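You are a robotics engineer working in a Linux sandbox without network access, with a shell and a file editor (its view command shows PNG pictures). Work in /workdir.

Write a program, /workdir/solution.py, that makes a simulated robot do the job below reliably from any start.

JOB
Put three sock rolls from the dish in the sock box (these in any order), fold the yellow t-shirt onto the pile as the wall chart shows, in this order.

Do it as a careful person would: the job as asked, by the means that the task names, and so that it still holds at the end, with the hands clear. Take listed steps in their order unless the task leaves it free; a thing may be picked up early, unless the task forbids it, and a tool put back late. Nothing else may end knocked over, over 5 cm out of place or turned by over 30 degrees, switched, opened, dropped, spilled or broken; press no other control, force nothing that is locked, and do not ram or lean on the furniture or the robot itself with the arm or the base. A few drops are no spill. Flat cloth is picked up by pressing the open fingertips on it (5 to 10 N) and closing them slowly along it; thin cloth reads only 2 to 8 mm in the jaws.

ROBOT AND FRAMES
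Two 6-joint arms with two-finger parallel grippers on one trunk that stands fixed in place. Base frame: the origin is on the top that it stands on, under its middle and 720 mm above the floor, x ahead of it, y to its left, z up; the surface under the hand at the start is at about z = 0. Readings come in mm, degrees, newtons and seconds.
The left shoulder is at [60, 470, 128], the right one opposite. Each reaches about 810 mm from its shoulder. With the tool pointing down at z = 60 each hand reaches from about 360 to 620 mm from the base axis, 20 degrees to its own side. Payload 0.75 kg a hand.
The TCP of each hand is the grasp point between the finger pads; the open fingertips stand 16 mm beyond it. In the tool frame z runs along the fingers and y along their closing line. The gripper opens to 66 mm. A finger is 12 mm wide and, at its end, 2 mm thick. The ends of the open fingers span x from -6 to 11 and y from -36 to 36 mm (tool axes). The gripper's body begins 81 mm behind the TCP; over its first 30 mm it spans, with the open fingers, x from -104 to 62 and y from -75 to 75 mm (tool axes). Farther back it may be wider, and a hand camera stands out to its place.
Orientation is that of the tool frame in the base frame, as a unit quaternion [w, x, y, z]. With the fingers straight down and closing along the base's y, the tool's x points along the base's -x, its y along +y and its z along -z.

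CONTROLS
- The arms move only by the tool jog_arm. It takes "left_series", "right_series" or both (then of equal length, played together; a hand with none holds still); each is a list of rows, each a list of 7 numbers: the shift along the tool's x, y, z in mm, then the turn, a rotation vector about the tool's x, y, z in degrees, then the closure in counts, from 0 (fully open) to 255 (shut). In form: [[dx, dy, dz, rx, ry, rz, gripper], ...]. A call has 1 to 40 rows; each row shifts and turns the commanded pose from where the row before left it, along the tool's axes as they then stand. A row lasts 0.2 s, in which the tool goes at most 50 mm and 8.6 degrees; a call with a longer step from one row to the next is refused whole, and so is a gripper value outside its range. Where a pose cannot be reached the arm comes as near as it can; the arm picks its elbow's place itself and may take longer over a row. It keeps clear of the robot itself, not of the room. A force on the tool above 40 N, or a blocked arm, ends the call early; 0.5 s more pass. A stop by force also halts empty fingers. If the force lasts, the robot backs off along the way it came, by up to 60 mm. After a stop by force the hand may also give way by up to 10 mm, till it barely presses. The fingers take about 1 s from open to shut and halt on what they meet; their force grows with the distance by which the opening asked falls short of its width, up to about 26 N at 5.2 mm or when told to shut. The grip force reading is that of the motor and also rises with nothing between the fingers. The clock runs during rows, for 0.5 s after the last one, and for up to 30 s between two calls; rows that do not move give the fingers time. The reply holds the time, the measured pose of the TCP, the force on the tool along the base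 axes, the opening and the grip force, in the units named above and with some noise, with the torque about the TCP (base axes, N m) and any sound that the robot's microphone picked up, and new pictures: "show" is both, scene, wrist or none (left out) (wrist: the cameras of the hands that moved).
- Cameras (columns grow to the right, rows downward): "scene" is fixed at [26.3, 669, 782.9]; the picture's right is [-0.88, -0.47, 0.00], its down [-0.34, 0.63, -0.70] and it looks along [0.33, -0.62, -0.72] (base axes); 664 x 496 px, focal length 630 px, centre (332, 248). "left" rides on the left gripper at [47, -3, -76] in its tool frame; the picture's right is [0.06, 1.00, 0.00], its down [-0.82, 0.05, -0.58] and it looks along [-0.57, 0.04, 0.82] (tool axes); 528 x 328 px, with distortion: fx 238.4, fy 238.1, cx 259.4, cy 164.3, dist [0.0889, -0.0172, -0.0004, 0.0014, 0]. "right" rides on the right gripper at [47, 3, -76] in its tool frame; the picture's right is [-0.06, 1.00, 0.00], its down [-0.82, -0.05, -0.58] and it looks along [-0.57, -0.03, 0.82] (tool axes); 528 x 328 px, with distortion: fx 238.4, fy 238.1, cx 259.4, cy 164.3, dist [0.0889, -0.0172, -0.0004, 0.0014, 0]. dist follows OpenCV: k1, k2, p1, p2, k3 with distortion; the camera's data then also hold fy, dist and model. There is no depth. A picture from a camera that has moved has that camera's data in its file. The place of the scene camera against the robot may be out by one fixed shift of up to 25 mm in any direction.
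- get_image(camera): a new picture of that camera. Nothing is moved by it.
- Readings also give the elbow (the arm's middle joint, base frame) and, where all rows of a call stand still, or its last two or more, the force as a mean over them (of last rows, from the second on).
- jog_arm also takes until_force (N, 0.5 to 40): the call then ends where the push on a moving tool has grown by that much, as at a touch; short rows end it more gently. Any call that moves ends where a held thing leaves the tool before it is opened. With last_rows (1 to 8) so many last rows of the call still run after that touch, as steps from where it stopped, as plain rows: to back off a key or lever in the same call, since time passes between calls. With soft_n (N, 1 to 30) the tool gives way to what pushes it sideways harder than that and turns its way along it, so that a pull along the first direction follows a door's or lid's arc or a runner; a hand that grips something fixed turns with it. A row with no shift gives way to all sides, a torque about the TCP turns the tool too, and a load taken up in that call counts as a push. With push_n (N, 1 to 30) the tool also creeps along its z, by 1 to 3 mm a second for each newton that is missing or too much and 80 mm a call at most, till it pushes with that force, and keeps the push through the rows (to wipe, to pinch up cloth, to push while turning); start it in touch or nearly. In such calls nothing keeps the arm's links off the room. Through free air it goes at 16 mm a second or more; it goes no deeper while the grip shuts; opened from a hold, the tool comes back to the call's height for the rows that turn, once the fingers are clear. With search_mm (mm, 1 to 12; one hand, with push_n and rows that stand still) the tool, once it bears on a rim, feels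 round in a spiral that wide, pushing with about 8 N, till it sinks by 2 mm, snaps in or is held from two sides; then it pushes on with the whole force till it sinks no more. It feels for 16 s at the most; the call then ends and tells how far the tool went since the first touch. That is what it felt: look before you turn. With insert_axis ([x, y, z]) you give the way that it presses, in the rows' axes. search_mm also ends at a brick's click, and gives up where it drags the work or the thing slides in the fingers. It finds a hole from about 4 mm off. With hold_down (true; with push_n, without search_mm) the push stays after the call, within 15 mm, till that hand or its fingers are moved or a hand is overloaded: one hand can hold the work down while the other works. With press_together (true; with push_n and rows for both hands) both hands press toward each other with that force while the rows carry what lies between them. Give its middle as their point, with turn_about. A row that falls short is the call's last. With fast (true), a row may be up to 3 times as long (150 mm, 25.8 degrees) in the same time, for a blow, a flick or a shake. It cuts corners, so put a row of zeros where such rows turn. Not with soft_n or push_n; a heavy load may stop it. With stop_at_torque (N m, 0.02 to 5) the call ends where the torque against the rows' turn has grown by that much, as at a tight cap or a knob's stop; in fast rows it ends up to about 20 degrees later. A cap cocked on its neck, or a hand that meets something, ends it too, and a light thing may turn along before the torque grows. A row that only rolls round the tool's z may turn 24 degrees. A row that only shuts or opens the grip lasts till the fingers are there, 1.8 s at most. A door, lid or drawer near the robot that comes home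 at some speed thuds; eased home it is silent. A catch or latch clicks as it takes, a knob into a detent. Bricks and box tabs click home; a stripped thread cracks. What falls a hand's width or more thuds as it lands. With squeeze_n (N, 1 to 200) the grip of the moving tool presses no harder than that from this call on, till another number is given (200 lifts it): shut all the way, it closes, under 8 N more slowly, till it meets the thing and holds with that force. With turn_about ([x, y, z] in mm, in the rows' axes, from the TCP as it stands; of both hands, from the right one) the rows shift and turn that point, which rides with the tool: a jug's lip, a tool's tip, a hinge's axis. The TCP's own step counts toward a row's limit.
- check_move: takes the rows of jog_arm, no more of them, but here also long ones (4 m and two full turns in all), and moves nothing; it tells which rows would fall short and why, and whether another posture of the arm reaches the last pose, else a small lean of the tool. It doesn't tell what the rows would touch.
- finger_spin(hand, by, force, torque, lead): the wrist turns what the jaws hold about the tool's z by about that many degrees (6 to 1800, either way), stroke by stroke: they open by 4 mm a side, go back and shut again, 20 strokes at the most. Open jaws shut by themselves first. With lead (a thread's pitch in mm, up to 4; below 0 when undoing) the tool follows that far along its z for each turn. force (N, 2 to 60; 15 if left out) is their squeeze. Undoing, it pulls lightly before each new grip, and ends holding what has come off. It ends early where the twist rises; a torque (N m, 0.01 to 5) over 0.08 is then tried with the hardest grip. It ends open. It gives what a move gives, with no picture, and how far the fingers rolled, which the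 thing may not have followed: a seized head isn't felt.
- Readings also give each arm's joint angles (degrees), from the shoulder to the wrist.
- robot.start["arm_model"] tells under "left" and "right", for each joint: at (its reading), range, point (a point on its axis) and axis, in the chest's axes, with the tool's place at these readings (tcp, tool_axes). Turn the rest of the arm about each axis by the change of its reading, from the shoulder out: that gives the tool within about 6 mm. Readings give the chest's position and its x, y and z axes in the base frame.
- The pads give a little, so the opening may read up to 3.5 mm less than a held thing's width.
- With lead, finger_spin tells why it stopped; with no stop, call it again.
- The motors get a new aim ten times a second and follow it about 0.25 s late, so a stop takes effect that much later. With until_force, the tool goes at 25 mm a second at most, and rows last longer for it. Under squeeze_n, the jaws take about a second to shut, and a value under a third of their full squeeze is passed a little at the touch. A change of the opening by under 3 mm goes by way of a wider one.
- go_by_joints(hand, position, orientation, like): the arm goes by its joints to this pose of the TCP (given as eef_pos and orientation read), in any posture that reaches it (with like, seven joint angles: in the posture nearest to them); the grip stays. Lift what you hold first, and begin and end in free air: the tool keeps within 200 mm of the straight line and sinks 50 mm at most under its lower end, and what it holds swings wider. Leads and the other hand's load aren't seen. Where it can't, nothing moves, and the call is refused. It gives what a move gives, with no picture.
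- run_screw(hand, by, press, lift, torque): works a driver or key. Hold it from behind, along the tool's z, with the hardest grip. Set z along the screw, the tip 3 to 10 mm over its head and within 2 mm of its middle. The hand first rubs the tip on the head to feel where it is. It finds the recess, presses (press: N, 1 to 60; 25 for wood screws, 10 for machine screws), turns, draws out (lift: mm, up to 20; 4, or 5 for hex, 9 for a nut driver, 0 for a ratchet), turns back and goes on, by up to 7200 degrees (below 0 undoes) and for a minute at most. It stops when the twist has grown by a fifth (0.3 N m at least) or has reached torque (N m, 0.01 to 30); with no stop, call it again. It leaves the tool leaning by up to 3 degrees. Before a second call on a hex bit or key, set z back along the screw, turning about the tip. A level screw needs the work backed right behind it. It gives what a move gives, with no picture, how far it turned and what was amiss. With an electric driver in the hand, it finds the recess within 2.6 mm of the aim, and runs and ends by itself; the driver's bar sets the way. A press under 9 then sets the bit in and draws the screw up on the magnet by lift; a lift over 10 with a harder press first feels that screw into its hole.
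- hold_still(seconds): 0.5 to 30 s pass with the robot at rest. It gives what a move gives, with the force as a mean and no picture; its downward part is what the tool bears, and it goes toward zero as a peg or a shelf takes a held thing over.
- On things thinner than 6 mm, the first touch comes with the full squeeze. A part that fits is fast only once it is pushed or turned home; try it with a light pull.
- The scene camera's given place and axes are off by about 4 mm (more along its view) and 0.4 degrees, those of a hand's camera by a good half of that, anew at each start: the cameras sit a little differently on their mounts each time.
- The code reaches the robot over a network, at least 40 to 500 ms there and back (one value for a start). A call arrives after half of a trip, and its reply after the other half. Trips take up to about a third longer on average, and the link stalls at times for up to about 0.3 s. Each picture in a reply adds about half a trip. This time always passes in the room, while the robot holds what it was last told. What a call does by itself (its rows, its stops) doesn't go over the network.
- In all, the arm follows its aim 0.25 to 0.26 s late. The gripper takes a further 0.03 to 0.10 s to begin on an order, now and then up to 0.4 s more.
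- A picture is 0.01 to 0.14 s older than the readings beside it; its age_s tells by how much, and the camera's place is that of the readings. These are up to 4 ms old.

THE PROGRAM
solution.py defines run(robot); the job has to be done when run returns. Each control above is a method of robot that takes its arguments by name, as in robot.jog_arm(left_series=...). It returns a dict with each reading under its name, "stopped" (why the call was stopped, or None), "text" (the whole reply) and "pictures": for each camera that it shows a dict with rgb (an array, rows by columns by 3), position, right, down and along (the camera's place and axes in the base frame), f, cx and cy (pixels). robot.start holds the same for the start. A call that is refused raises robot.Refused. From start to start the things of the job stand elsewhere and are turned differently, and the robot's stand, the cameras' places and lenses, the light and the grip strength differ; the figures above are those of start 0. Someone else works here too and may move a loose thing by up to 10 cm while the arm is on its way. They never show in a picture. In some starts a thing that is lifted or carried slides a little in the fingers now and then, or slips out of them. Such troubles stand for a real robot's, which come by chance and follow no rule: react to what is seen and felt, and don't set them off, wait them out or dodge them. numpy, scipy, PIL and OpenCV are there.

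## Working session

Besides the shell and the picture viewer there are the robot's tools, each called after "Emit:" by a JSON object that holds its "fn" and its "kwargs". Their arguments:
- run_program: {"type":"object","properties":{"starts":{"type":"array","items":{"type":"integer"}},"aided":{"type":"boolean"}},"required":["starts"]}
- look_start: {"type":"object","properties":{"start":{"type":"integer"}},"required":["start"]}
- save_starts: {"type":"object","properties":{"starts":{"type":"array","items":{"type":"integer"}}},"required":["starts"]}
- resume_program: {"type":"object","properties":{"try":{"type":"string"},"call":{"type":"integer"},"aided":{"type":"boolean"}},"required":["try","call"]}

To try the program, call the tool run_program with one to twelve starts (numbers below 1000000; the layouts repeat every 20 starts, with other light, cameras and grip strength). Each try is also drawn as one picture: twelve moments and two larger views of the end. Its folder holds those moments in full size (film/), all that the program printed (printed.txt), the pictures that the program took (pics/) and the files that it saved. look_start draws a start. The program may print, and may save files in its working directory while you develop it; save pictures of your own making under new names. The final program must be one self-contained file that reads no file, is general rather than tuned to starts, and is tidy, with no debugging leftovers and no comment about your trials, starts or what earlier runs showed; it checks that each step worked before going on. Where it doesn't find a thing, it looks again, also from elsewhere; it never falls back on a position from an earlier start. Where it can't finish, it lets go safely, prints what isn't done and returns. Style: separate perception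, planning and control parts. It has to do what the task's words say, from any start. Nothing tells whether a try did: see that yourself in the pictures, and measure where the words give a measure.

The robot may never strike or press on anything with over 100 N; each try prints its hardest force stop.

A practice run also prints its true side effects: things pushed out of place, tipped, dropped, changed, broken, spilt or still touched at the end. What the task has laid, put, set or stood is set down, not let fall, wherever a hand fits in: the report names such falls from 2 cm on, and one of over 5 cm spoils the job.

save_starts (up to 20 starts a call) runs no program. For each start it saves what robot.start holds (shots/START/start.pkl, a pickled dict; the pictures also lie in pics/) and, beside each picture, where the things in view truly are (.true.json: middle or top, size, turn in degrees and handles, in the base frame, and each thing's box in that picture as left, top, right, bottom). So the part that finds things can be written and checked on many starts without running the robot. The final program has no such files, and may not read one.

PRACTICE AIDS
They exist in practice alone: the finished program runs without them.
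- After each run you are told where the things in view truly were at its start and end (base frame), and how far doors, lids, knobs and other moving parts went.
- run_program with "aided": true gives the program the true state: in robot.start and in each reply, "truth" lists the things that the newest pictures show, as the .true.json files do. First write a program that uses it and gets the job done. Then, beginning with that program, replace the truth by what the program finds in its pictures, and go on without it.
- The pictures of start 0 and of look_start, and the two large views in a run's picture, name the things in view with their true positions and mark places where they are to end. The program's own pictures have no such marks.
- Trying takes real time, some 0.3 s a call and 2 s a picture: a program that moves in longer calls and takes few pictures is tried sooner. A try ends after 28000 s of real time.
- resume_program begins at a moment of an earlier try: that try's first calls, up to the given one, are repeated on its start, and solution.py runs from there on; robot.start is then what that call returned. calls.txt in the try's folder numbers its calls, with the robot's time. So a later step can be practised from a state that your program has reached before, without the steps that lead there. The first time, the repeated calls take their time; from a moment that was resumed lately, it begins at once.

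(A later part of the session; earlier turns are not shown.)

```bash
cd /workdir && cat src/20_perception.py
```

```text
# ---------------------------------------------------------------------------
# Perception: pictures and calibration
# ---------------------------------------------------------------------------

# A finger's corners in tool axes, y counted outward from its pad.
FINGER = np.array([[-7, -1.5, 17], [12, -1.5, 17], [-7, 4, 17], [12, 4, 17],
                   [-40, 10, -58], [31, 6, -58], [-40, 40, -58], [31, 30, -58]], float)


def disc(radius):
    return cv2.getStructuringElement(cv2.MORPH_ELLIPSE, (2 * radius + 1,) * 2)


def opened(mask, radius):
    return cv2.morphologyEx(mask.astype(np.uint8), cv2.MORPH_OPEN, disc(radius)) > 0


def grown(mask, radius):
    return cv2.dilate(mask.astype(np.uint8), disc(radius)) > 0


def blobs(mask, least):
    """The connected parts of a mask with at least so many cells, largest first."""
    _, labels, stats, _ = cv2.connectedComponentsWithStats(mask.astype(np.uint8))
    sizes = stats[:, cv2.CC_STAT_AREA]
    return [labels == k for k in np.argsort(-sizes) if k > 0 and sizes[k] >= least]


class View:
    """A hand camera's picture, placed by the arm's calibrated joints."""

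    def __init__(self, picture, arm, joints, gap):
        self.rgb, self.arm, self.joints = np.asarray(picture["rgb"]), arm, joints
        self.lens = np.array([[picture["f"], 0, picture["cx"]], [0, picture["fy"], picture["cy"]],
                              [0, 0, 1]], float)
        self.distortion = np.array(picture["dist"], float)
        tool = arm.forward(joints)
        self.mount = Pose(tool.axes.T @ (picture["position"] - tool.tip),
                          tool.axes.T @ np.array([picture[k] for k in ("right", "down", "along")]).T)
        self.clear = self._clear_of_fingers(gap)

    def camera(self):
        tool = self.arm.forward(self.joints + self.arm.offsets)
        twist, shift = self.arm.camera_error.reshape(2, 3)
        return tool.tip + tool.axes @ (self.mount.tip + shift), tool.axes @ self.mount.axes @ turn(*twist)

    def _pixels(self, seen):
        """Pixels of points given in the camera's axes."""
        flat = seen[..., :2] / np.maximum(seen[..., 2:], 1.0)
        r2 = np.minimum((flat * flat).sum(-1, keepdims=True), 3.0)
        flat = flat * (1 + self.distortion[0] * r2 + self.distortion[1] * r2 * r2)
        return flat * self.lens.diagonal()[:2] + self.lens[:2, 2]

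    def _clear_of_fingers(self, gap):
        clear = np.pad(np.ones(np.subtract(self.rgb.shape[:2], 2), np.uint8), 1)
        for side in (1, -1):
            corners = (FINGER + [0, gap / 2, 0]) * [1, side, 1] - TIP
            pixels = self._pixels((corners - self.mount.tip) @ self.mount.axes)
            cv2.fillConvexPoly(clear, cv2.convexHull(pixels.astype(np.int32)), 0)
        return clear > 0

    def project(self, points):
        origin, axes = self.camera()
        return self._pixels((points - origin) @ axes)

    def bearings(self, pixels):
        """Unit rays through pixels, in the camera's axes."""
        flat = cv2.undistortPoints(np.reshape(pixels, (-1, 1, 2)).astype(float), self.lens, self.distortion)
        rays = np.c_[flat[:, 0], np.ones(len(flat))]
        return rays / np.linalg.norm(rays, axis=1, keepdims=True)

    def tints(self):
        """The log ratios red to green and green to blue, which shadows hardly change."""
        return -np.diff(np.log(cv2.GaussianBlur(self.rgb.astype(np.float32), (0, 0), 0.8) + 6))

    def robot_parts(self):
        """Pixels that show the fingers or something else dark and grey."""
        red, yellow = np.moveaxis(self.tints(), 2, 0)
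        dark = (self.rgb.max(2) < 62) & (np.abs(red - 0.1) < 0.22) & (np.abs(yellow - 0.1) < 0.25)
        return ~self.clear | opened(dark, 3)

    def sample(self, image, points):
        """The image's values where the points of a two-dimensional array appear; 0 outside."""
        pixels = np.clip(self.project(points), -9, 9999).astype(np.float32)
        return cv2.remap(image.astype(np.float32), pixels[..., 0], pixels[..., 1], cv2.INTER_LINEAR)


def common_rays(views):
    """Pairs of rays to the same spot from two views, as view indices and bearings."""
    sift, matcher = cv2.SIFT_create(nfeatures=900, contrastThreshold=0.02), cv2.BFMatcher()
    features = {}
    for index, view in enumerate(views):
        usable = ~grown(view.robot_parts(), 5)
        points, marks = sift.detectAndCompute(view.rgb[..., 1].copy(), usable.astype(np.uint8))
        if len(points) > 1:
            features[index] = view.bearings([p.pt for p in points]), np.sqrt(marks)
    pairs = []
    for i, j in combinations(features, 2):
        for best, second in matcher.knnMatch(features[i][1], features[j][1], k=2):
            if best.distance < 0.75 * second.distance:
                pairs.append((i, j, features[i][0][best.queryIdx], features[j][0][best.trainIdx]))
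    return [np.array(column) for column in zip(*pairs)]


def calibrate(views, arms):
    """Set the joint and camera errors at which the rays to common spots meet; tell how many do."""
    first, second, bearings_a, bearings_b = common_rays(views)
    likely = np.tile([0.8, 0.4, 0.4, 2.0, 1.5, 2.5] + [0.15] * 3 + [1.5] * 3, len(arms))

    def misses(errors):
        for arm, part in zip(arms, errors.reshape(-1, 2, 6)):
            arm.offsets, arm.camera_error = part
        origins, axes = map(np.array, zip(*(view.camera() for view in views)))
        a = np.einsum("nij,nj->ni", axes[first], bearings_a)
        b = np.einsum("nij,nj->ni", axes[second], bearings_b)
        base = origins[second] - origins[first]
        plane_a, plane_b = np.cross(base, a), np.cross(base, b)
        return np.degrees((plane_a * b).sum(1) / np.sqrt((plane_a ** 2 + plane_b ** 2).sum(1) + 1))

    errors = np.zeros(len(likely))
    for slack in (4.0, 2.0, 1.0, 0.5, 0.3, 0.2, 0.2, 0.2):
        excess = (misses(errors) / slack) ** 2
        weights = 1 / (slack * np.sqrt((1 + excess) * (1 + excess / 4)))
        errors = least_squares(lambda x: np.r_[weights * misses(x), x / likely], errors,
                               x_scale=likely, max_nfev=4).x
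    return int((np.abs(misses(errors)) < 0.3).sum())


# ---------------------------------------------------------------------------
# Perception: things on the table
# ---------------------------------------------------------------------------

CELL = 2.0
GRID = np.stack(np.meshgrid(np.arange(-60, 690, CELL), np.arange(-640, 590, CELL), 0.0,
                            indexing="ij"), -1)[:, :, 0]

# Positive where a pixel's tints, less the table's, are those of the colour.
COLOURS = {
    "yellow": lambda red, yellow: yellow - 0.27,
    "red": lambda red, yellow: np.minimum(red - 0.36, -yellow),
    "pink": lambda red, yellow: np.minimum(red - 0.05, -yellow - 0.22),
    "blue": lambda red, yellow: -red - 0.36,
}
SOCK_AREA, BOX_RIM, PILE_TOP = 2500.0, 55.0, 42.0

# Half of the spread shirt's outline without the sleeve, from the middle of the hem.
HALF_WIDTH, SHIRT_LENGTH = 156.0, 428.0
HEM_END = [(0, 0), (0, HALF_WIDTH), (110, HALF_WIDTH)]
INSIDE_FLANK = [(110, 148), (258, 148), (380, 126)]
COLLAR_END = [(415, 0), (SHIRT_LENGTH, 55), (398, 120)]

Block = namedtuple("Block", "frame length width")


def learn_table_tint(views, arm):
    samples = []
    for view in (view for view in views if view.arm is arm):
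        spots = GRID[80:350:4, 50:570:4]
        samples.append(view.sample(view.tints(), spots)[view.sample(view.clear, spots) > 0.99])
    arm.table_tint = np.median(np.concatenate(samples), axis=0)


def colour_at(view, colour, points):
    """For a two-dimensional array of points: 1 where the colour shows, -1 where another, 0 unseen."""
    score = COLOURS[colour](*np.moveaxis(view.tints() - view.arm.table_tint, 2, 0))
    layers = view.sample(np.dstack([score, ~grown(view.robot_parts(), 1)]), points)
    return (np.sign(layers[..., 0]) * (layers[..., 1] > 0.99)).astype(np.int8)


def top_view(view, colour, z=0.0):
    """Where the colour shows on the table's grid, raised to a height."""
    return colour_at(view, colour, GRID + z * UP)


def outline_points(*polylines):
    """Evenly spaced (along, across) points on half outlines and on their mirror images."""
    legs = [np.linspace(a, b, int(length(np.subtract(b, a)) / 10), endpoint=False)
            for line in polylines for a, b in zip(line, line[1:])]
    return np.concatenate(legs + [leg * [1, -1] for leg in legs])


class Patch:
    """A connected area on the table's grid."""

    def __init__(self, mask):
        self.mask = mask
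        self.area, self.centre = mask.sum() * CELL ** 2, GRID[mask].mean(0)
        contours, _ = cv2.findContours(mask.astype(np.uint8), cv2.RETR_EXTERNAL, cv2.CHAIN_APPROX_NONE)
        self.contour = max(contours, key=len)
        self.rim = tuple(self.contour[:, 0, ::-1].T)
        self.outline = GRID[self.rim]

    def corners(self):
        hull = cv2.approxPolyDP(cv2.convexHull(self.contour), 5 / CELL, True)
        return GRID[tuple(hull[:, 0, ::-1].T)]

    def covers(self, points):
        cells = np.clip((points - GRID[0, 0])[:, :2] / CELL, 0, np.subtract(self.mask.shape, 1))
        return self.mask[tuple(cells.round().astype(int).T)]

    def extreme(self, toward, near=None, within=np.inf):
        """The outline's farthest point in a direction, optionally only of those near a place."""
        points = self.outline
        if near is not None:
            distances = np.linalg.norm(points - at_height(near), axis=1)
            points = points[distances <= max(within, distances.min() + 5)]
        return points[points @ toward >= (points @ toward).max() - 1.5].mean(0)

    def exit(self, start, toward):
        """Where a line through a point, followed in a direction, last leaves the patch."""
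        line = Frame(start, heading(toward))
        along, across = line.local(self.outline)
        return line.point(along[np.abs(across) <= np.abs(across).min() + 3].max())

    def fit(self, frame, template):
        """The frame near the given one that lays the template on the outline, and the gaps."""
        tree = cKDTree(self.outline)

        def gaps(x):
            return tree.query(Frame(x, x[2]).place(template))[0]

        x = minimize(lambda x: np.log1p((gaps(x) / 6) ** 2).mean(), [*frame.origin[:2], frame.yaw],
                     method="Nelder-Mead", options={"xatol": 0.1, "initial_simplex": np.add(
                         [*frame.origin[:2], frame.yaw], np.eye(4, 3) * [8, 8, 2])}).x
        return Frame(x, x[2]), gaps(x)


def largest_patch(mask, least_area):
    parts = blobs(opened(mask, 1), least_area / CELL ** 2)
    return Patch(parts[0]) if parts else None


def find_block(view, colour, low, high):
    """The rectangle round a coloured thing that reaches from one height to another."""
    seen = top_view(view, colour, high)
    patch = largest_patch(seen > 0, 14000)
    if patch is None:
        return None
    upper = patch.outline[~grown(seen == 0, 2)[patch.rim]]
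    if len(upper) < 0.85 * len(patch.outline):
        return None
    origin = view.camera()[0]
    lower = origin + (upper - origin) * (origin[2] - low) / (origin[2] - high)

    def reaches(yaw):
        """How far the outline's rays are sure to be from the middle, toward the four sides."""
        sides = np.array([direction(yaw + angle) for angle in (0, 90, 180, 270)]).T
        return np.minimum((upper - patch.centre) @ sides, (lower - patch.centre) @ sides)

    yaw = cv2.minAreaRect(patch.outline[:, :2].astype(np.float32))[2]
    yaw = least_squares(lambda x: (reaches(x[0]) - x[1:]).max(1),
                        [yaw, *np.percentile(reaches(yaw), 92, axis=0)], loss="cauchy", f_scale=2).x[0]
    front, left, back, right = np.percentile(reaches(yaw), 97, axis=0)
    middle = Frame(patch.centre, yaw).point((front - back) / 2, (left - right) / 2)
    if front + back > left + right:
        return Block(Frame(middle, yaw), front + back, left + right)
    return Block(Frame(middle, yaw + 90), left + right, front + back)


def find_box(view):
    return find_block(view, "blue", 0.0, BOX_RIM)


def find_socks(view):
    """A frame for each sock roll that is seen whole, along its length."""
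    seen, socks = top_view(view, "red", 22.0), []
    unseen = grown(seen == 0, 1)
    for blob in blobs(opened(seen > 0, 2), 0.5 * SOCK_AREA / CELL ** 2):
        points = GRID[blob]
        ray = unit(view.camera()[0] - points.mean(0))
        count = max(1, round(len(points) * CELL ** 2 * ray[2] / SOCK_AREA))
        if count > 3 or unseen[blob].sum() > 12:
            continue
        _, labels, _ = cv2.kmeans(points.astype(np.float32), count, None,
                                  (cv2.TERM_CRITERIA_MAX_ITER, 20, 0), 4, cv2.KMEANS_PP_CENTERS)
        for part in (points[labels[:, 0] == k] for k in range(count)):
            slant = ray[:2] / ray[2] * 9.0  # the roll's height smears it along the line of sight
            spread = np.cov(part[:, :2].T) - np.outer(slant, slant)
            socks.append(Frame(part.mean(0), heading(np.linalg.eigh(spread)[1][:, 1])))
    return socks


def collar_first(view, colour, block, z):
    """The block turned so that it points at the end where the shoulders slope off."""
    along, across = block.frame.local(GRID)
    ends = (np.abs(np.abs(along) - block.length / 2 + 10) < 10) & (np.abs(across) < block.width / 2)
    bare = ends & (top_view(view, colour, z) < 0)
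    if bare[along > 0].sum() >= bare[along < 0].sum():
        return block
    return block._replace(frame=Frame(block.frame.origin, block.frame.yaw + 180))


def find_pile(view):
    pile = find_block(view, "pink", PILE_TOP - 16, PILE_TOP - 5)
    return pile and collar_first(view, "pink", pile, PILE_TOP - 8)


def find_cloth(views, z=4.0):
    """The shirt's footprint: where some view shows yellow and none shows anything else."""
    seen = np.array([top_view(view, "yellow", z) for view in views])
    return largest_patch((seen.max(0) > 0) & (seen.min(0) >= 0), 6000)


def refine_cloth(cloth, view, z=4.0):
    """The footprint with what a view from close by shows of it put in."""
    seen = top_view(view, "yellow", z)
    near = np.linalg.norm(GRID - at_height(view.camera()[0]), axis=2) < 150
    return largest_patch(np.where(near & (seen != 0), seen > 0, cloth.mask), 6000) or cloth


def find_hem(cloth):
    """A frame at the cloth's squarest end of the hem's width, pointing into it."""
    best, least = None, 6.5
    for a, b in combinations(cloth.corners() if cloth.area > 65000 else [], 2):
        if abs(length(b - a) - 2 * HALF_WIDTH) < 50:
            frame = Frame((a + b) / 2, heading(b - a) + 90)
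            frame = Frame(frame.origin, frame.yaw + 180 * (frame.local(cloth.centre)[0] < 0))
            if frame.local(cloth.outline)[0].min() > -45:
                frame, gaps = cloth.fit(frame, outline_points(HEM_END))
                if gaps.mean() < least:
                    best, least = frame, gaps.mean()
    log("hem", best and (round(least, 1), best.origin, round(best.yaw)), cloth.area)  #DEV
    return best


def find_flat_shirt(cloth, hem, slack):
    """The frame from the hem's middle toward the collar, if the body lies flat."""
    frame, gaps = cloth.fit(hem, outline_points(HEM_END, COLLAR_END))
    lacking = 1 - cloth.covers(frame.place(outline_points(INSIDE_FLANK))).mean()
    log("body", frame.origin, round(frame.yaw, 1), gaps.mean().round(1), round(lacking, 2))  #DEV
    return frame if gaps.mean() < 4.5 * slack and lacking < 0.07 * slack ** 2 else None


def neckline_strength(view, shirt):
    """How clearly a thin dark line follows the deep curve that the collar has on the front."""
    spots = np.stack(np.meshgrid(np.arange(320.0, 410), np.arange(-70.0, 71), indexing="ij"), -1)
    shade = np.log(view.sample(view.rgb[..., 1], shirt.place(spots) + 3 * UP) + 6)
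    lines = cv2.GaussianBlur(shade, (0, 0), 3.0) - cv2.GaussianBlur(shade, (0, 0), 1.2)
    across = np.arange(-36, 37)
    curves = [lines[low + (bend * across ** 2).astype(int), middle + across]
              for low in range(28, 54) for middle in range(56, 85, 2) for bend in (0.009, 0.011, 0.0135)]
    return float(np.percentile(curves, 35, axis=1).max() / np.median(np.abs(lines)))


def edge_distance(view, start, outward):
    """How far from a point the cloth ends in a direction, seen from close by; None if hidden."""
    spots = np.stack(np.meshgrid(np.arange(45.0, 140), np.arange(-30.0, 31, 5)), -1)
    seen = colour_at(view, "yellow", Frame(start, heading(outward)).place(spots) + 11 * UP)
    ends = [spots[0, k, 0] for line in seen for k in np.flatnonzero(np.diff(line) == -2)[-1:]]
    return float(np.median(ends)) if len(ends) > 3 else None


def find_oblong(cloth, yaw):
    """The rectangle of folded cloth, pointing roughly at a yaw, and how far the outline strays."""
    def strays(x):
        along, across = Frame(x, x[2]).local(cloth.outline)
        return np.maximum(np.abs(along) - x[3], np.abs(across) - x[4])

    reaches = np.percentile(np.abs(Frame(cloth.centre, yaw).local(cloth.outline)), 80, axis=1)
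    x = least_squares(strays, [*cloth.centre[:2], yaw, *reaches], loss="cauchy", f_scale=3).x
    frame = Frame(x, x[2])
    collar = np.percentile(frame.local(cloth.outline)[0], 98)
    log("OBLONG", frame.point((collar - x[3]) / 2)[:2], np.array([frame.yaw, collar + x[3], 2 * x[4], strays(x).max(), strays(x).min()]))  #DEV
    return Block(Frame(frame.point((collar - x[3]) / 2), x[2]), collar + x[3], 2 * x[4]), strays(x).max()


def long_axis(cloth, yaw):
    """The heading of the cloth's longer side that is nearer to a yaw."""
    _, (first, second), angle = cv2.minAreaRect(cloth.outline[:, :2].astype(np.float32))
    return yaw + wrap(angle + 90 * (second > first) - yaw, 180)
```

```bash
cd /workdir && cat src/30_planning.py
```

```text
# ---------------------------------------------------------------------------
# Planning
# ---------------------------------------------------------------------------

# Postures of the left arm, mirrored by the right: varied views of the room, and the whole table.
SURVEY = [(-12, -34, 121, -7, 37, 41), (3, -12, 101, -53, 101, 12), (-50, -21, 118, 17, 44, -1),
          (-23, 8, 42, -4, 97, -3), (-33, 9, 48, -14, 107, -19), (-50, -7, 55, 3, 117, -30),
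          (-60, -24, 93, 59, 64, -58), (-53, -23, 95, -15, 72, -49), (-39, -25, 115, -29, 25, -72)]
OVERVIEW = (-19, -11, 38, -59, 100, -140)
ACROSS_THE_TABLE = (-68, 34, 38, -20, 33, -155)
CAMERA = np.array([47.0, 0.0, -76.0]) - TIP  # from the fingertips, tool axes
SIGHT = unit(np.array([-0.67, 0.0, 0.74]))  # the camera's clearest line between the open fingers

BOW = {1: 4.0, 0: -10.0, -1: -10.0}  # how far the hands yaw to bow hanging cloth, by its laying way

# The folds: half widths at the chest and at the hem, and where along the shirt the hem comes to lie.
CHEST_FOLD, HEM_FOLD, HEM_PLACE = 90.0, 87.0, 375.0
RIGHT_LIMIT = -638.0  # the y that no part of the right hand may pass

# A hold on an edge of the cloth: the inner finger stands `depth` inside the edge point.
Pinch = namedtuple("Pinch", "edge outward depth gap pitch")


def viewing_pose(arm, target, distance, yaw, pitch):
    """A pose from which the target shows between the open fingers."""
    axes = turn(z=yaw) @ turn(y=180 - pitch)
    for _ in range(3):
        pose = arm.pose(target - axes @ (CAMERA + distance * SIGHT), yaw, pitch)
        axes = pose.axes
    return pose


def top_pose(arm, target, distance):
    return viewing_pose(arm, target, distance, arm.azimuth(target) + 148 * arm.side, -36)


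def is_inside(block, point):
    along, across = block.frame.local(point)
    return abs(along) < block.length / 2 - 5 and abs(across) < block.width / 2 - 5


def has_moved(before, now):
    return (length(now.frame.origin - before.frame.origin) > 14
            or abs(wrap(now.frame.yaw - before.frame.yaw, 180)) > 10)


def free_slot(box, socks):
    """The first of three places along the box that has room, else the roomiest."""
    slots = [box.frame.point(share * (box.length / 2 - 53)) for share in (-1, 0, 1)]
    slots.sort(key=lambda slot: slot[1])
    return max(slots, key=lambda slot: min([48] + [length(slot - sock.origin) for sock in socks]))


def middle_line(box, pile):
    """The y on which the spread shirt clears both the box and the pile."""
    def edge(block, side):
        return min(side * block.frame.point(a * block.length / 2, b * block.width / 2)[1]
                   for a in (-1, 1) for b in (-1, 1))

    return float(np.clip(min(-15, max(edge(box, 1) - 245, (edge(box, 1) - edge(pile, -1)) / 2)), -70, 0))


def pinch_pose(arm, pinch, z):
    middle = pinch.edge - pinch.outward * (pinch.depth - pinch.gap / 2)
    yaw = arm.easy_yaw(middle, heading(pinch.outward) + 90)
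    return arm.pose(at_height(middle, z), yaw, pinch.pitch)


def can_reach(arm, point):
    return length((point - arm.shoulder)[:2]) < 715 and 90 < point[0] < 625


def holding_points(hands, cloth, held_x, whim):
    """An outer point for each hand to hang rumpled cloth by.

    Two points of the end that was held last, at held_x, would only give the same lie again.
    """
    def merit(tips):
        a, b = tips.values()
        across = Frame(a, heading(b - a)).local(cloth.outline)[1]
        overhang = min(across.max(), -across.min()) * (cloth.area > 55000)
        stale = held_x is not None and max(abs(a[0] - held_x), abs(b[0] - held_x)) < 110
        span = length(b - a)
        return min(span, 420 - span / 3) - overhang - 200 * stale + whim * np.random.random()

    choices = (share_out(hands, pair) for pair in combinations(cloth.corners(), 2))
    return max((tips for tips in choices if all(can_reach(hand.arm, tip) for hand, tip in tips.items())
                and length(np.subtract(*tips.values())) > 150), key=merit, default=None)


def share_out(hands, points):
    """A point for each hand, such that the arms do not cross."""
    def ways(order):
        return sum(length(point - hand.arm.shoulder) for hand, point in zip(hands, order))

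    return dict(zip(hands, min(permutations(points), key=ways)))


def tip_pinch(arm, cloth, tip):
    """A hold just inside an outer point of rumpled cloth."""
    outward = unit(tip - cloth.centre)
    spot = cloth.extreme(outward, tip, 30) - 22 * outward
    return Pinch(spot, direction(arm.azimuth(spot) + 90), 20, 40, 20)


def side_of(frame, hand):
    """The level direction across the frame toward a hand's own side."""
    return frame.across * np.sign(frame.across[1] * hand.side)


def hem_corner(cloth, shirt, outward):
    return cloth.extreme(unit(outward - shirt.along), shirt.origin + HALF_WIDTH * outward, 60)


def edge_pinch(edge, outward, pitch=0.0):
    return Pinch(edge, outward, 26, 36, pitch)


def hem_pinch(cloth, hem, outward):
    inside = hem_corner(cloth, hem, outward) - 18 * outward + 30 * hem.along
    return edge_pinch(cloth.exit(inside, -hem.along), -hem.along, 15)


def pair_poses(hands, middle, span, pitch, way):
    """Both hands facing each other across the table, their jaws closing fore and aft.

    They bow the cloth a little, so that its sides curl toward the table when it is laid that way.
    """
    return {hand: hand.arm.pose(np.add(middle, [0, hand.side * span / 2, 0]),
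                                -(90 + BOW[way]) * hand.side, pitch) for hand in hands}


def laying_path(way):
    """The (x, z, pitch) of hands that lower a hanging cloth and draw it out along x."""
    start, end = (570, 145) if way < 0 else (125, 552)
    return [(start + 25 * way, 470, 60), (start, 420, 55), (start + 100 * way, 320, 45),
            (start + 280 * way, 140, 30), (end - 70 * way, 50, 25), (end, 14, 25)]


def arc(start, end, rise, points=8):
    """Half an ellipse from one point over to another, `rise` times as high as a half circle."""
    angles = np.linspace(0, np.pi, points + 1)[1:]
    return [start + (end - start) * (1 - np.cos(t)) / 2 + UP * rise * np.sin(t) * length(end - start) / 2
            for t in angles]


def sleeve_pinch(cloth, shirt, outward):
    tip = cloth.extreme(unit(outward + 0.25 * shirt.along), shirt.point(320) + 200 * outward, 90)
    return edge_pinch(tip - 6 * shirt.along, outward)


def flank_pinch(cloth, shirt, outward):
    inside = hem_corner(cloth, shirt, outward) + 20 * shirt.along - 30 * outward
    return edge_pinch(cloth.exit(inside, outward), outward)


def side_pose(arm, tip, inward, tilt, camera, roll=0.0):
    """A pose for holding the side of folded cloth, one finger above it and one below.

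    The fingers are tilted inward, the camera faces a level direction, and then the hand is rolled.
    """
    fingers = turn(*tilt * np.cross(inward, UP)) @ -UP
    above = turn(*tilt * np.cross(inward, UP)) @ inward
    x = np.cos(np.radians(roll)) * camera - np.sin(np.radians(roll)) * above
    return arm.pose(tip, *attitude_of(Pose(tip, np.c_[x, np.cross(fingers, x), fingers])))


def turning_path(hinge, landing, radius):
    """The (frame, along, z, tilt, roll) of hands that stand folded cloth up on its fold and lay it over.

    Both frames lie at the fold, before and after, and point the way that the hands go.
    """
    def cos(angle):
        return np.cos(np.radians(angle))

    path = [(hinge, -radius * cos(t), 10 + radius * cos(90 - t), 43 + 0.3 * t, t) for t in (22, 45, 68, 90)]
    path.append((landing, -25, radius + 12, 70, 100))
    path += [(landing, -25 - (radius + 35) * cos(t), 20 + (radius - 10) * cos(90 - t), 65, t + 8)
             for t in (112, 135, 158)]
    return path + [(landing, radius + 6, 48, 55, 170), (landing, radius, 22, 45, 175)]


def tilt_within_limit(tip, tilt):
    """The tilt, up to the one wished, at which the right hand stays inside the side limit."""
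    angles = np.radians(np.arange(tilt + 1))
    sticks_out = np.maximum(216 * np.sin(angles) + 42, 115 * np.sin(angles) + 78 * np.cos(angles))
    return np.degrees(angles[tip[1] - sticks_out > RIGHT_LIMIT].max(initial=0))


def dragging_path():
    """The (way still to go, z, tilt) of the hand that draws folded cloth up onto the pile."""
    return [(235, 50, 45), (185, 95, 45), (125, P["high"], 45), (55, P["high"] - 10, 40), (12, 84, 20), (0, 68, 10)]
```

```bash
cd /workdir && cat src/40_control.py
```

```text
# ---------------------------------------------------------------------------
# Control
# ---------------------------------------------------------------------------

WIDE = 66.0  # the jaws' full opening
PRESS = 11.0  # the force reading, friction included, with which fingertips press on cloth
SAFE_HEIGHT = 170.0
ROW_SHIFT, ROW_TURN, ROWS_PER_CALL = 49.5, 8.5, 40

Sample = namedtuple("Sample", "joints gap touching")


class StepFailed(Exception):
    """A step did not have its effect; the job looks again and carries on from what it sees."""


def standoff(arm, pose):
    """A pose above another one and a little toward the arm's own side."""
    inward = np.clip(200 - arm.side * pose.tip[1], 0, 90)
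    return arm.pose(at_height(pose.tip, SAFE_HEIGHT) + [0, arm.side * inward, 0], *attitude_of(pose))


class Hand:
    """One gripper: its readings, its aim, and the rows that lead it there."""

    def __init__(self, name, side, reading):
        self.name, self.side, self.arm = name, side, Arm(side)
        self.reading = reading
        self.gap = self.width if self.width > 15 else 0.0
        self.resync()

    def resync(self):
        """Take the measured pose for the commanded one, as the robot does after a stop."""
        self.command = self.read_pose
        self.joints = self.arm.inverse(self.command)
        self.sense = np.zeros(6)

    @property
    def read_pose(self):
        axes = Rotation.from_quat(np.roll(self.reading[self.name + "_orientation"], -1)).as_matrix()
        return Pose(self.reading[self.name + "_eef_pos"] + axes @ TIP, axes)

    @property
    def tip(self):
        return self.arm.forward(self.arm.inverse(self.read_pose) + self.arm.offsets).tip

    @property
    def aim(self):
        return self.arm.forward(self.joints + self.arm.offsets)

    @property
    def attitude(self):
        return attitude_of(self.aim)

    @property
    def holds(self):
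        return self.gap == 0 and self.width > 1.4

    @property
    def width(self):
        return self.reading[self.name + "_width"]

    @property
    def force(self):
        now = self.reading[self.name + "_wrist_force"]
        return np.array(self.reading.get(self.name + "_mean force", now))

    def shifted(self, shift):
        return Pose(self.aim.tip + shift, self.aim.axes)

    def lag(self):
        """By how much the soft joints trail their command, from weight and friction."""
        q, sense = self.joints, self.sense
        lever = np.sin(np.radians([q[1] + Arm.SLANT, q[1] + q[2]])).mean()
        sag = np.array([0, 0.6 - 2.1 * lever, 0.2 * lever - 0.15, 0, 0, 0])
        friction = np.array([0.2, 0.3 + lever, 0.75 - 0.7 * lever, 0.2, 0.2, 0.2])
        return sag + friction * sense

    def next_row(self, sample):
        """The row toward a sample, and whether it gets there."""
        if not sample.touching:
            self.sense = np.clip(self.sense + (sample.joints - self.joints) / 0.3, -1, 1)
        self.joints = sample.joints
        old, new = self.command, self.arm.forward(self.joints + self.lag())
        tcp = old.tip - old.axes @ TIP
        shift = old.axes.T @ (new.tip - new.axes @ TIP - tcp)
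        twist = turn_between(old.axes, new.axes)
        if sample.gap != self.gap and length(shift) < 0.5:
            shift[0] += 1.0  # a row that only works the jaws would wait for them
        share = 1 / max(1.0, length(shift) / ROW_SHIFT, length(twist) / ROW_TURN)
        shift, twist = np.round(shift * share, 4), np.round(twist * share, 4)
        axes = old.axes @ turn(*twist)
        self.command, self.gap = Pose(tcp + old.axes @ shift + axes @ TIP, axes), sample.gap
        counts = int(np.clip(round(255 * (1 - self.gap / WIDE)), 0, 255))
        return [*shift.tolist(), *twist.tolist(), counts], share == 1


class Motion:
    """A path for one or both hands, put together leg by leg and then run."""

    def __init__(self, rig, hands):
        self.rig = rig
        self.samples = [{hand: Sample(hand.joints, hand.gap, False) for hand in hands}]

    def _add(self, rows, joints_at, gap, touching=False):
        last = self.samples[-1]
        for t in np.arange(1, rows + 1) / rows:
            self.samples.append({
                hand: Sample(joints_at[hand](t) if hand in joints_at else was.joints,
                             was.gap if gap is None else was.gap + t * (gap - was.gap), touching)
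                for hand, was in last.items()})
        return self

    def line(self, goals, gap=None, step=42.0, rows=1, touching=False):
        """Take the fingertips straight to their poses, by at most step a row."""
        def leg(arm, start, shift, twist):
            return lambda t: arm.inverse(
                Pose(start.tip + t * shift, start.axes @ turn(*t * twist))) - arm.offsets

        legs = {}
        for hand, goal in goals.items():
            start = hand.arm.forward(self.samples[-1][hand].joints + hand.arm.offsets)
            shift, twist = goal.tip - start.tip, turn_between(start.axes, goal.axes)
            rows = max(rows, int(np.ceil(max(length(shift) / step, length(twist) / 8))))
            legs[hand] = leg(hand.arm, start, shift, twist)
        return self._add(rows, legs, gap, touching)

    def swing(self, goals, gap=None):
        """Go to the poses through free air with every joint turning evenly."""
        def leg(start, end):
            return lambda t: start + t * (end - start)

        legs, rows = {}, 1
        for hand, goal in goals.items():
            legs[hand] = leg(self.samples[-1][hand].joints, hand.arm.inverse(goal) - hand.arm.offsets)
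            way = [hand.arm.forward(legs[hand](t)) for t in np.linspace(0, 1, 7)]
            for a, b in zip(way, way[1:]):
                pace = max(length(b.tip - a.tip) / 46, length(turn_between(a.axes, b.axes)) / 8.2)
                rows = max(rows, int(np.ceil(6 * pace)))
        return self._add(rows, legs, gap)

    def rest(self, rows=2, gap=None):
        return self._add(rows, {}, gap)

    def run(self, keep_hold=True, **options):
        todo = self.samples[1:]
        holders = [hand for hand, sample in self.samples[-1].items() if hand.holds and sample.gap == 0]
        while todo:
            series, done_before, done = {hand: [] for hand in todo[0]}, [], 0
            while done < len(todo) and len(done_before) < ROWS_PER_CALL:
                steps = {hand: hand.next_row(sample) for hand, sample in todo[done].items()}
                for hand, (row, _) in steps.items():
                    series[hand].append(row)
                done_before.append(done)
                done += all(arrived for _, arrived in steps.values())
            stop = self.rig.jog(series, **options)
            if stop:
                row = re.search(r"row (\d+)", stop)
                done = done_before[min(int(row.group(1)), len(done_before)) - 1 if row else -1]
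                for hand in series:
                    hand.command, hand.gap = hand.read_pose, todo[done][hand].gap
            blocked = stop and "left the tool" not in stop
            if blocked or (keep_hold and not all(hand.holds for hand in holders)):
                for hand in series if stop else []:
                    hand.resync()
                raise StepFailed(stop if blocked else "the hold has slipped")
            todo = todo[done:]


class Rig:
    """The robot with its two hands."""

    def __init__(self, robot):
        self.robot = robot
        self.left, self.right = Hand("left", 1, robot.start), Hand("right", -1, robot.start)
        self.hands = (self.left, self.right)

    def motion(self, hands):
        return Motion(self, hands)

    def jog(self, series, **options):
        reply = self.robot.jog_arm(**{hand.name + "_series": rows for hand, rows in series.items()},
                                   **options)
        for hand in self.hands:
            hand.reading = reply
        return reply["stopped"] or ("out of reach" if "out of reach" in reply["text"] else None)

    def look(self, hand):
        picture = self.robot.get_image(camera=hand.name)["pictures"][hand.name]
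        return View(picture, hand.arm, hand.arm.inverse(hand.read_pose), hand.width)

    def look_from(self, poses):
        """Rise clear of the table, go to the poses with open jaws and take their pictures."""
        self.rise(self.motion(poses), poses).swing(poses, gap=WIDE).rest(1).run()
        return [self.look(hand) for hand in poses]

    def postures(self, q):
        return {hand: hand.arm.forward(hand.arm.mirrored(q)) for hand in self.hands}

    @staticmethod
    def rise(motion, hands):
        low = {hand: standoff(hand.arm, hand.aim) for hand in hands if hand.aim.tip[2] < SAFE_HEIGHT - 10}
        return motion.line(low) if low else motion

    def make_room_for(self, hands):
        """Take a hand that has no part in the next step out of the way."""
        for hand in set(self.hands) - set(hands):
            if hand.side * hand.aim.tip[1] < 250 and hand.aim.tip[2] < 550:
                aside = hand.arm.pose(np.array([330.0, 300.0 * hand.side, 260.0]), *hand.attitude)
                self.rise(self.motion([hand]), [hand]).swing({hand: aside}).run()

    def approach(self, poses, gap=WIDE):
        """Come down on poses from above and from each hand's own side."""
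        motion = self.rise(self.motion(poses), poses)
        motion.swing({hand: standoff(hand.arm, pose) for hand, pose in poses.items()}, gap=gap)
        motion.line(poses).rest(1).run()

    def pinch(self, poses, gap, shifts):
        """Press the open fingertips on the cloth and shut them along it, moving on by the shifts."""
        drift = {hand: np.clip(at_height(hand.tip - hand.aim.tip), -6, 6) for hand in poses}

        def lowered(z):
            return {hand: Pose(at_height(pose.tip, z) - 0.7 * drift[hand], pose.axes)
                    for hand, pose in poses.items()}

        self.motion(poses).line(lowered(32), gap=gap, rows=2).line(lowered(-4), step=12).rest().run()
        for _ in range(4):
            lacking = {hand: PRESS - hand.force[2] for hand in poses}
            deeper = {hand: hand.shifted(-UP * np.clip(force, force / 4, 6.0))
                      for hand, force in lacking.items() if not -6 < force < 2.5}
            if not deeper:
                break
            self.motion(deeper).line(deeper, touching=True).rest().run()
        shut = {hand: hand.shifted(shifts[hand]) for hand in poses}
        self.motion(poses).line(shut, gap=0.0, rows=int(gap / 5), touching=True).rest().run(squeeze_n=200)

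    def scoop(self, edges, camera, depth):
        """Grip all layers at edges, each a point and its inward direction, with a finger under them."""
        tilt, gap, drift = 28, 30 + depth, dict.fromkeys(edges, np.zeros(3))
        half_out, half_up = direction(tilt)[:2] * gap / 2

        def poses(inside, z):
            return {hand: side_pose(hand.arm, at_height(edge, z) + inward * inside - drift[hand], inward, tilt, camera)
                    for hand, (edge, inward) in edges.items()}

        self.approach(poses(half_out - 16, half_up + 45), gap=gap)
        self.motion(edges).line(poses(half_out - 10, half_up + 16), step=14).rest(1).run()
        drift = {hand: np.clip(hand.tip - hand.aim.tip, -7, 7) for hand in edges}
        motion = self.motion(edges).line(poses(half_out - 3, half_up + 6), step=8)
        motion.line(poses(half_out - 4, half_up - 3), step=5).rest().run()
        for _ in range(2):
            deeper = {hand: hand.shifted(-2.5 * UP) for hand in edges if hand.force[2] < 6}
            if deeper:
                self.motion(deeper).line(deeper, touching=True).rest().run()
        self.motion(edges).line(poses(depth, 2), gap=0.0, rows=6, touching=True).rest().run(squeeze_n=200)

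    def withdraw(self, ways, gap, far):
        """Open the jaws, draw them off the cloth along the ways, and rise."""
        def moved(distance, z):
            return {hand: hand.arm.pose(hand.aim.tip + distance * way + z * UP, *hand.attitude)
                    for hand, way in ways.items()}

        motion = self.motion(ways).line(moved(4, 6), gap=gap, rows=3)
        motion.line(moved(far, 8), step=12).line(moved(1.3 * far, 70), step=25).run()

    def let_go(self, shifts, sweep=1.0, gap=22.0):
        """Open while moving on by the shifts, stroke farther that way, and rise."""
        def moved(share, z):
            return {hand: hand.arm.pose(hand.aim.tip + share * shift + z * UP, *hand.attitude)
                    for hand, shift in shifts.items()}

        motion = self.motion(shifts).line(moved(1, 0), gap=gap, rows=3)
        motion.line(moved(1 + sweep, 0), step=15).line(moved(1 + sweep, 70)).run()
```

```bash
cd /workdir && cat src/50_job.py
```

```text
# ---------------------------------------------------------------------------
# The job
# ---------------------------------------------------------------------------

SOCKS_WANTED = 3
SOCK_GRIP_Z, SOCK_CARRY_Z, SOCK_SQUEEZE = 11.0, 100.0, 14.0


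class SockJob:
    """Moves the sock rolls into the box with the left hand while the right one watches the box."""

    PLACES = [(370, 320), (300, 200), (470, 250), (450, 430), (260, 380)]

    def __init__(self, rig):
        self.rig, self.hand, self.watcher = rig, rig.left, rig.right
        self.box, self.socks = None, []

    def look(self):
        self.box, self.socks = None, []
        for place in self.PLACES:
            view, = self.rig.look_from({self.hand: top_pose(self.hand.arm, at_height(place), 540)})
            self.box = self.box or find_box(view)
            self.socks += [sock for sock in find_socks(view)
                           if all(length(sock.origin - known.origin) > 25 for known in self.socks)]
            log("socks", [(s.origin[:2], round(s.yaw)) for s in self.socks], self.box and (self.box.frame.origin, self.box.frame.yaw, self.box[1:]))  #DEV
            if self.box and len(self.socks) >= SOCKS_WANTED:
                break

    def stored(self):
        return [sock for sock in self.socks if is_inside(self.box, sock.origin)]

    def run(self):
        for _ in range(12):
            self.look()
            if self.box is None:
                return False
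            loose = [sock for sock in self.socks if sock not in self.stored()]
            if len(self.stored()) >= SOCKS_WANTED or not loose:
                break
            try:
                self.pick(min(loose, key=lambda sock: sock.origin[1]))
                self.put()
            except StepFailed as trouble:
                log("TROUBLE", trouble)  #DEV
                self.rig.let_go({self.hand: np.zeros(3)}, gap=max(50.0, self.hand.gap))
        return len(self.stored()) >= SOCKS_WANTED

    def above(self, point, yaw, z):
        arm = self.hand.arm
        return {self.hand: arm.pose(at_height(point, z), arm.easy_yaw(point, yaw))}

    def pick(self, sock):
        rig, hand, target = self.rig, self.hand, self.box.frame.point(0, 0, 30)
        post = viewing_pose(self.watcher.arm, target, 600, self.watcher.arm.azimuth(target), 5)
        rig.motion([self.watcher]).swing({self.watcher: post}).run()
        rig.approach(self.above(sock.origin, sock.yaw, SOCK_CARRY_Z))
        for _ in range(3):
            expected = sock.origin
            sock = min(find_socks(rig.look(hand)), key=lambda s: length(s.origin - expected), default=None)
            if sock is None or is_inside(self.box, sock.origin):
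                raise StepFailed("the sock roll is no longer there")
            log("sock", sock.origin, sock.yaw)  #DEV
            if length(sock.origin - expected) < 15:
                break
            rig.motion([hand]).line(self.above(sock.origin, sock.yaw, SOCK_CARRY_Z)).rest(1).run()
        motion = rig.motion([hand]).line(self.above(sock.origin, sock.yaw, 55), gap=58.0)
        motion.line(self.above(sock.origin, sock.yaw, SOCK_GRIP_Z), step=15).rest(1).run()
        rig.motion([hand]).rest(1, gap=0.0).rest(5).run(squeeze_n=SOCK_SQUEEZE)
        rig.motion([hand]).line(self.above(sock.origin, sock.yaw, SOCK_CARRY_Z), step=25).run()
        if hand.width < 12:
            raise StepFailed("no sock roll in the hand")

    def put(self):
        rig, hand, stored = self.rig, self.hand, self.stored()
        for _ in range(3):
            slot, yaw = free_slot(self.box, stored), self.box.frame.yaw + 90
            rig.motion([hand]).line(self.above(slot, yaw, SOCK_CARRY_Z), step=30).rest(1).run()
            box = find_box(rig.look(self.watcher))
            log("watch", box and (box.frame.origin - self.box.frame.origin, wrap(box.frame.yaw - self.box.frame.yaw, 180), box[1:]))  #DEV
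            if box is None or not has_moved(self.box, box):
                break
            moved = Frame(box.frame.origin, self.box.frame.yaw + wrap(box.frame.yaw - self.box.frame.yaw, 180))
            stored = [Frame(moved.point(*self.box.frame.local(sock.origin)), 0) for sock in stored]
            self.box = self.box._replace(frame=moved)
        rig.motion([hand]).line(self.above(slot, yaw, SOCK_GRIP_Z), step=18).rest(1).run()
        rig.let_go({hand: np.zeros(3)}, gap=min(WIDE, hand.width + 14))


class ShirtJob:
    """Spreads, folds and stacks the shirt."""

    def __init__(self, rig, box):
        self.rig, self.hands = rig, rig.hands
        self.pile = self.find_pile()
        self.middle = middle_line(box, self.pile)
        log("middle", self.middle)  #DEV
        self.cloth = None

    def find_pile(self):
        hand = self.rig.right
        for place in [(360, -440), (280, -400), (460, -450), (380, -320)]:
            view, = self.rig.look_from({hand: top_pose(hand.arm, at_height(place), 540)})
            pile = find_pile(view)
            log("pile", pile and (pile.frame.origin, pile.frame.yaw, pile[1:]))  #DEV
            if pile:
                view, = self.rig.look_from({hand: top_pose(hand.arm, pile.frame.point(0, 0, 40), 400)})
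                pile = find_pile(view) or pile
                log("pile", pile and (pile.frame.origin, pile.frame.yaw, pile[1:]))  #DEV
                return pile

    def look(self):
        self.cloth = find_cloth(self.rig.look_from(self.rig.postures(OVERVIEW)))
        snap("look")  #DEV
        if self.cloth is None:
            raise StepFailed("the shirt is not to be seen")

    def take(self, hands, plan, hover=70.0):
        """Pinch the cloth where the plan says, which is asked again after a look from close by."""
        rig, pinches = self.rig, {hand: plan(hand) for hand in hands}
        rig.make_room_for(hands)
        rig.approach({hand: pinch_pose(hand.arm, pinch, hover) for hand, pinch in pinches.items()})
        for attempt in range(3):
            for hand in hands:
                self.cloth = refine_cloth(self.cloth, rig.look(hand))
                pinch = plan(hand)
                log("pinch", hand.name, "moved", pinch.edge - pinches[hand].edge, pinch.edge, np.array(attitude_of(pinch_pose(hand.arm, pinch, 0))))  #DEV
                if length(pinch.edge - pinches[hand].edge) > 45:
                    raise StepFailed("the shirt has moved")
                pinches[hand] = pinch._replace(depth=pinch.depth + 6 * attempt, gap=pinch.gap + 8 * attempt)
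            rig.pinch({hand: pinch_pose(hand.arm, pinches[hand], 0) for hand in hands}, pinches[hands[0]].gap,
                      {hand: -pinches[hand].outward * pinches[hand].gap * 0.4 for hand in hands})
            lifted = {hand: Pose(at_height(hand.aim.tip, 14), hand.aim.axes) for hand in hands}
            rig.motion(hands).line(lifted).run(keep_hold=False)
            hands = [hand for hand in hands if not hand.holds]
            if not hands:
                return pinches
            log("MISSED", [h.name for h in hands])  #DEV
            raised = {hand: pinch_pose(hand.arm, pinches[hand], hover) for hand in hands}
            rig.motion(hands).rest(2, gap=15.0).line(raised).rest(3, gap=WIDE).rest(1).run()
        raise StepFailed("the cloth could not be pinched")

    def stretch(self, centre, span):
        """Part the hands until the cloth between them begins to pull; tell a span without pull."""
        rig, pulls = self.rig, []
        while span < 440:
            span += 30
            rig.motion(self.hands).line(pair_poses(self.hands, centre, span, 60, 0)).rest().run()
            pulls.append((rig.right.force[1] - rig.left.force[1]) / 2)
            if pulls[-1] > min(*pulls, 5.5) + 1.5:
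                return span - 35
        return span - 10

    def hang_and_lay(self, way, span=None):
        """Lift the cloth with both hands, stretch it unless its span is known, and lay it out."""
        rig, hands, (left, right) = self.rig, self.hands, self.hands
        x = float(np.clip((left.tip[0] + right.tip[0]) / 2, 280, 400))
        first = span or min(length(left.tip - right.tip), 430)
        motion = rig.motion(hands).line({h: h.arm.pose(at_height(h.aim.tip, 80), *h.attitude) for h in hands})
        motion.line(pair_poses(hands, (x, self.middle, 300), first, 40, way * bool(span)))
        motion.line(pair_poses(hands, (x, self.middle, 490), first, 60, way * bool(span))).run()
        bow, span = way * bool(span), span or self.stretch((x, self.middle, 490), first)
        motion = rig.motion(hands)
        for x, z, pitch in laying_path(way):
            motion.line(pair_poses(hands, (x, self.middle, z), span, pitch, bow))
        motion.run()
        self.held_x = x
        rig.let_go({hand: np.array([11.0 * way, 0, 0]) for hand in hands})

    def lay_by_hem(self, hem, flip=False):
        pinches = self.take(self.hands, lambda hand: hem_pinch(self.cloth, hem, side_of(hem, hand)))
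        span = length(np.subtract(*(pinch.edge for pinch in pinches.values())))
        self.hang_and_lay(np.sign(hem.along[0]) * (1 if flip else -1), span + 6)

    def lay_by_tips(self, tips):
        self.take(list(tips), lambda hand: tip_pinch(hand.arm, self.cloth, tips[hand]), hover=130.0)
        if len(tips) == 2:
            self.hang_and_lay(1)
        else:
            self.lay_alone(*tips)

    def nearest_tip(self):
        tip = min(self.cloth.corners(), key=lambda corner: length(corner - [330, self.middle, 0]))
        return {self.rig.left if self.cloth.centre[1] > 0 else self.rig.right: tip}

    def lay_alone(self, hand):
        """Lay what one hand holds across the middle of the table."""
        self.rig.make_room_for([hand])
        spot, own_side = np.array([310.0, self.middle, 0.0]), np.array([0.0, hand.side, 0.0])
        motion = self.rig.motion([hand])
        for point, z, pitch in ((hand.aim.tip, 480, 60), (spot - 130 * own_side, 480, 70),
                                (spot, 200, 35), (spot + 170 * own_side, 20, 20)):
            motion.swing({hand: hand.arm.pose(at_height(point, z), hand.arm.azimuth(point), pitch)})
        motion.run(keep_hold=False)
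        self.held_x = None
        self.rig.let_go({hand: np.zeros(3)})

    def recover(self, trouble):
        """After a failed step, set down what is still held and free the hands."""
        log("TROUBLE", trouble)  #DEV
        for _ in range(3):
            try:
                holders = [hand for hand in self.hands if hand.holds]
                if len(holders) == 1 and holders[0].tip[2] > 100:
                    self.lay_alone(holders[0])
                elif holders:
                    low = {hand: hand.arm.pose(at_height(hand.aim.tip, min(hand.aim.tip[2], 70)), hand.attitude[0], 25)
                           for hand in holders}
                    self.rig.motion(low).line(low).run(keep_hold=False)
                low = [hand for hand in self.hands if hand.tip[2] < 100]
                return self.rig.let_go(dict.fromkeys(low, np.zeros(3))) if low else None
            except StepFailed:
                continue

    def spread(self):
        """Hang the shirt and lay it out anew until it lies flat, square and face down."""
        self.held_x = None
        for attempt in range(10):
            try:
                self.look()
                hem = find_hem(self.cloth)
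                shirt = hem and find_flat_shirt(self.cloth, hem, 1 + 0.2 * max(0, attempt - 3))
                if hem is None:
                    self.lay_by_tips(holding_points(self.hands, self.cloth, self.held_x, 15 * attempt) or self.nearest_tip())
                elif abs(wrap(hem.yaw, 180)) > 40:
                    self.lay_by_tips(share_out(self.hands, [hem_corner(self.cloth, hem, side * hem.across) for side in (1, -1)]))
                elif not shirt or abs(wrap(shirt.yaw, 180)) > 10 or length(shirt.point(214) - [350, self.middle, 0]) > 50:
                    self.lay_by_hem(hem)
                elif not self.is_face_down(shirt):
                    self.lay_by_hem(shirt, flip=True)
                else:
                    return shirt
            except StepFailed as trouble:
                self.recover(trouble)
            if attempt == 5: break  #DEV
        raise StepFailed("the shirt would not spread")

    def is_face_down(self, shirt):
        hand = self.rig.right
        view, = self.rig.look_from({hand: top_pose(hand.arm, shirt.point(SHIRT_LENGTH - 55), 230)})
        log("NECK", neckline_strength(view, shirt))  #DEV
        cheat_face(self, shirt)  #DEV
        return neckline_strength(view, shirt) < 1.5
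```

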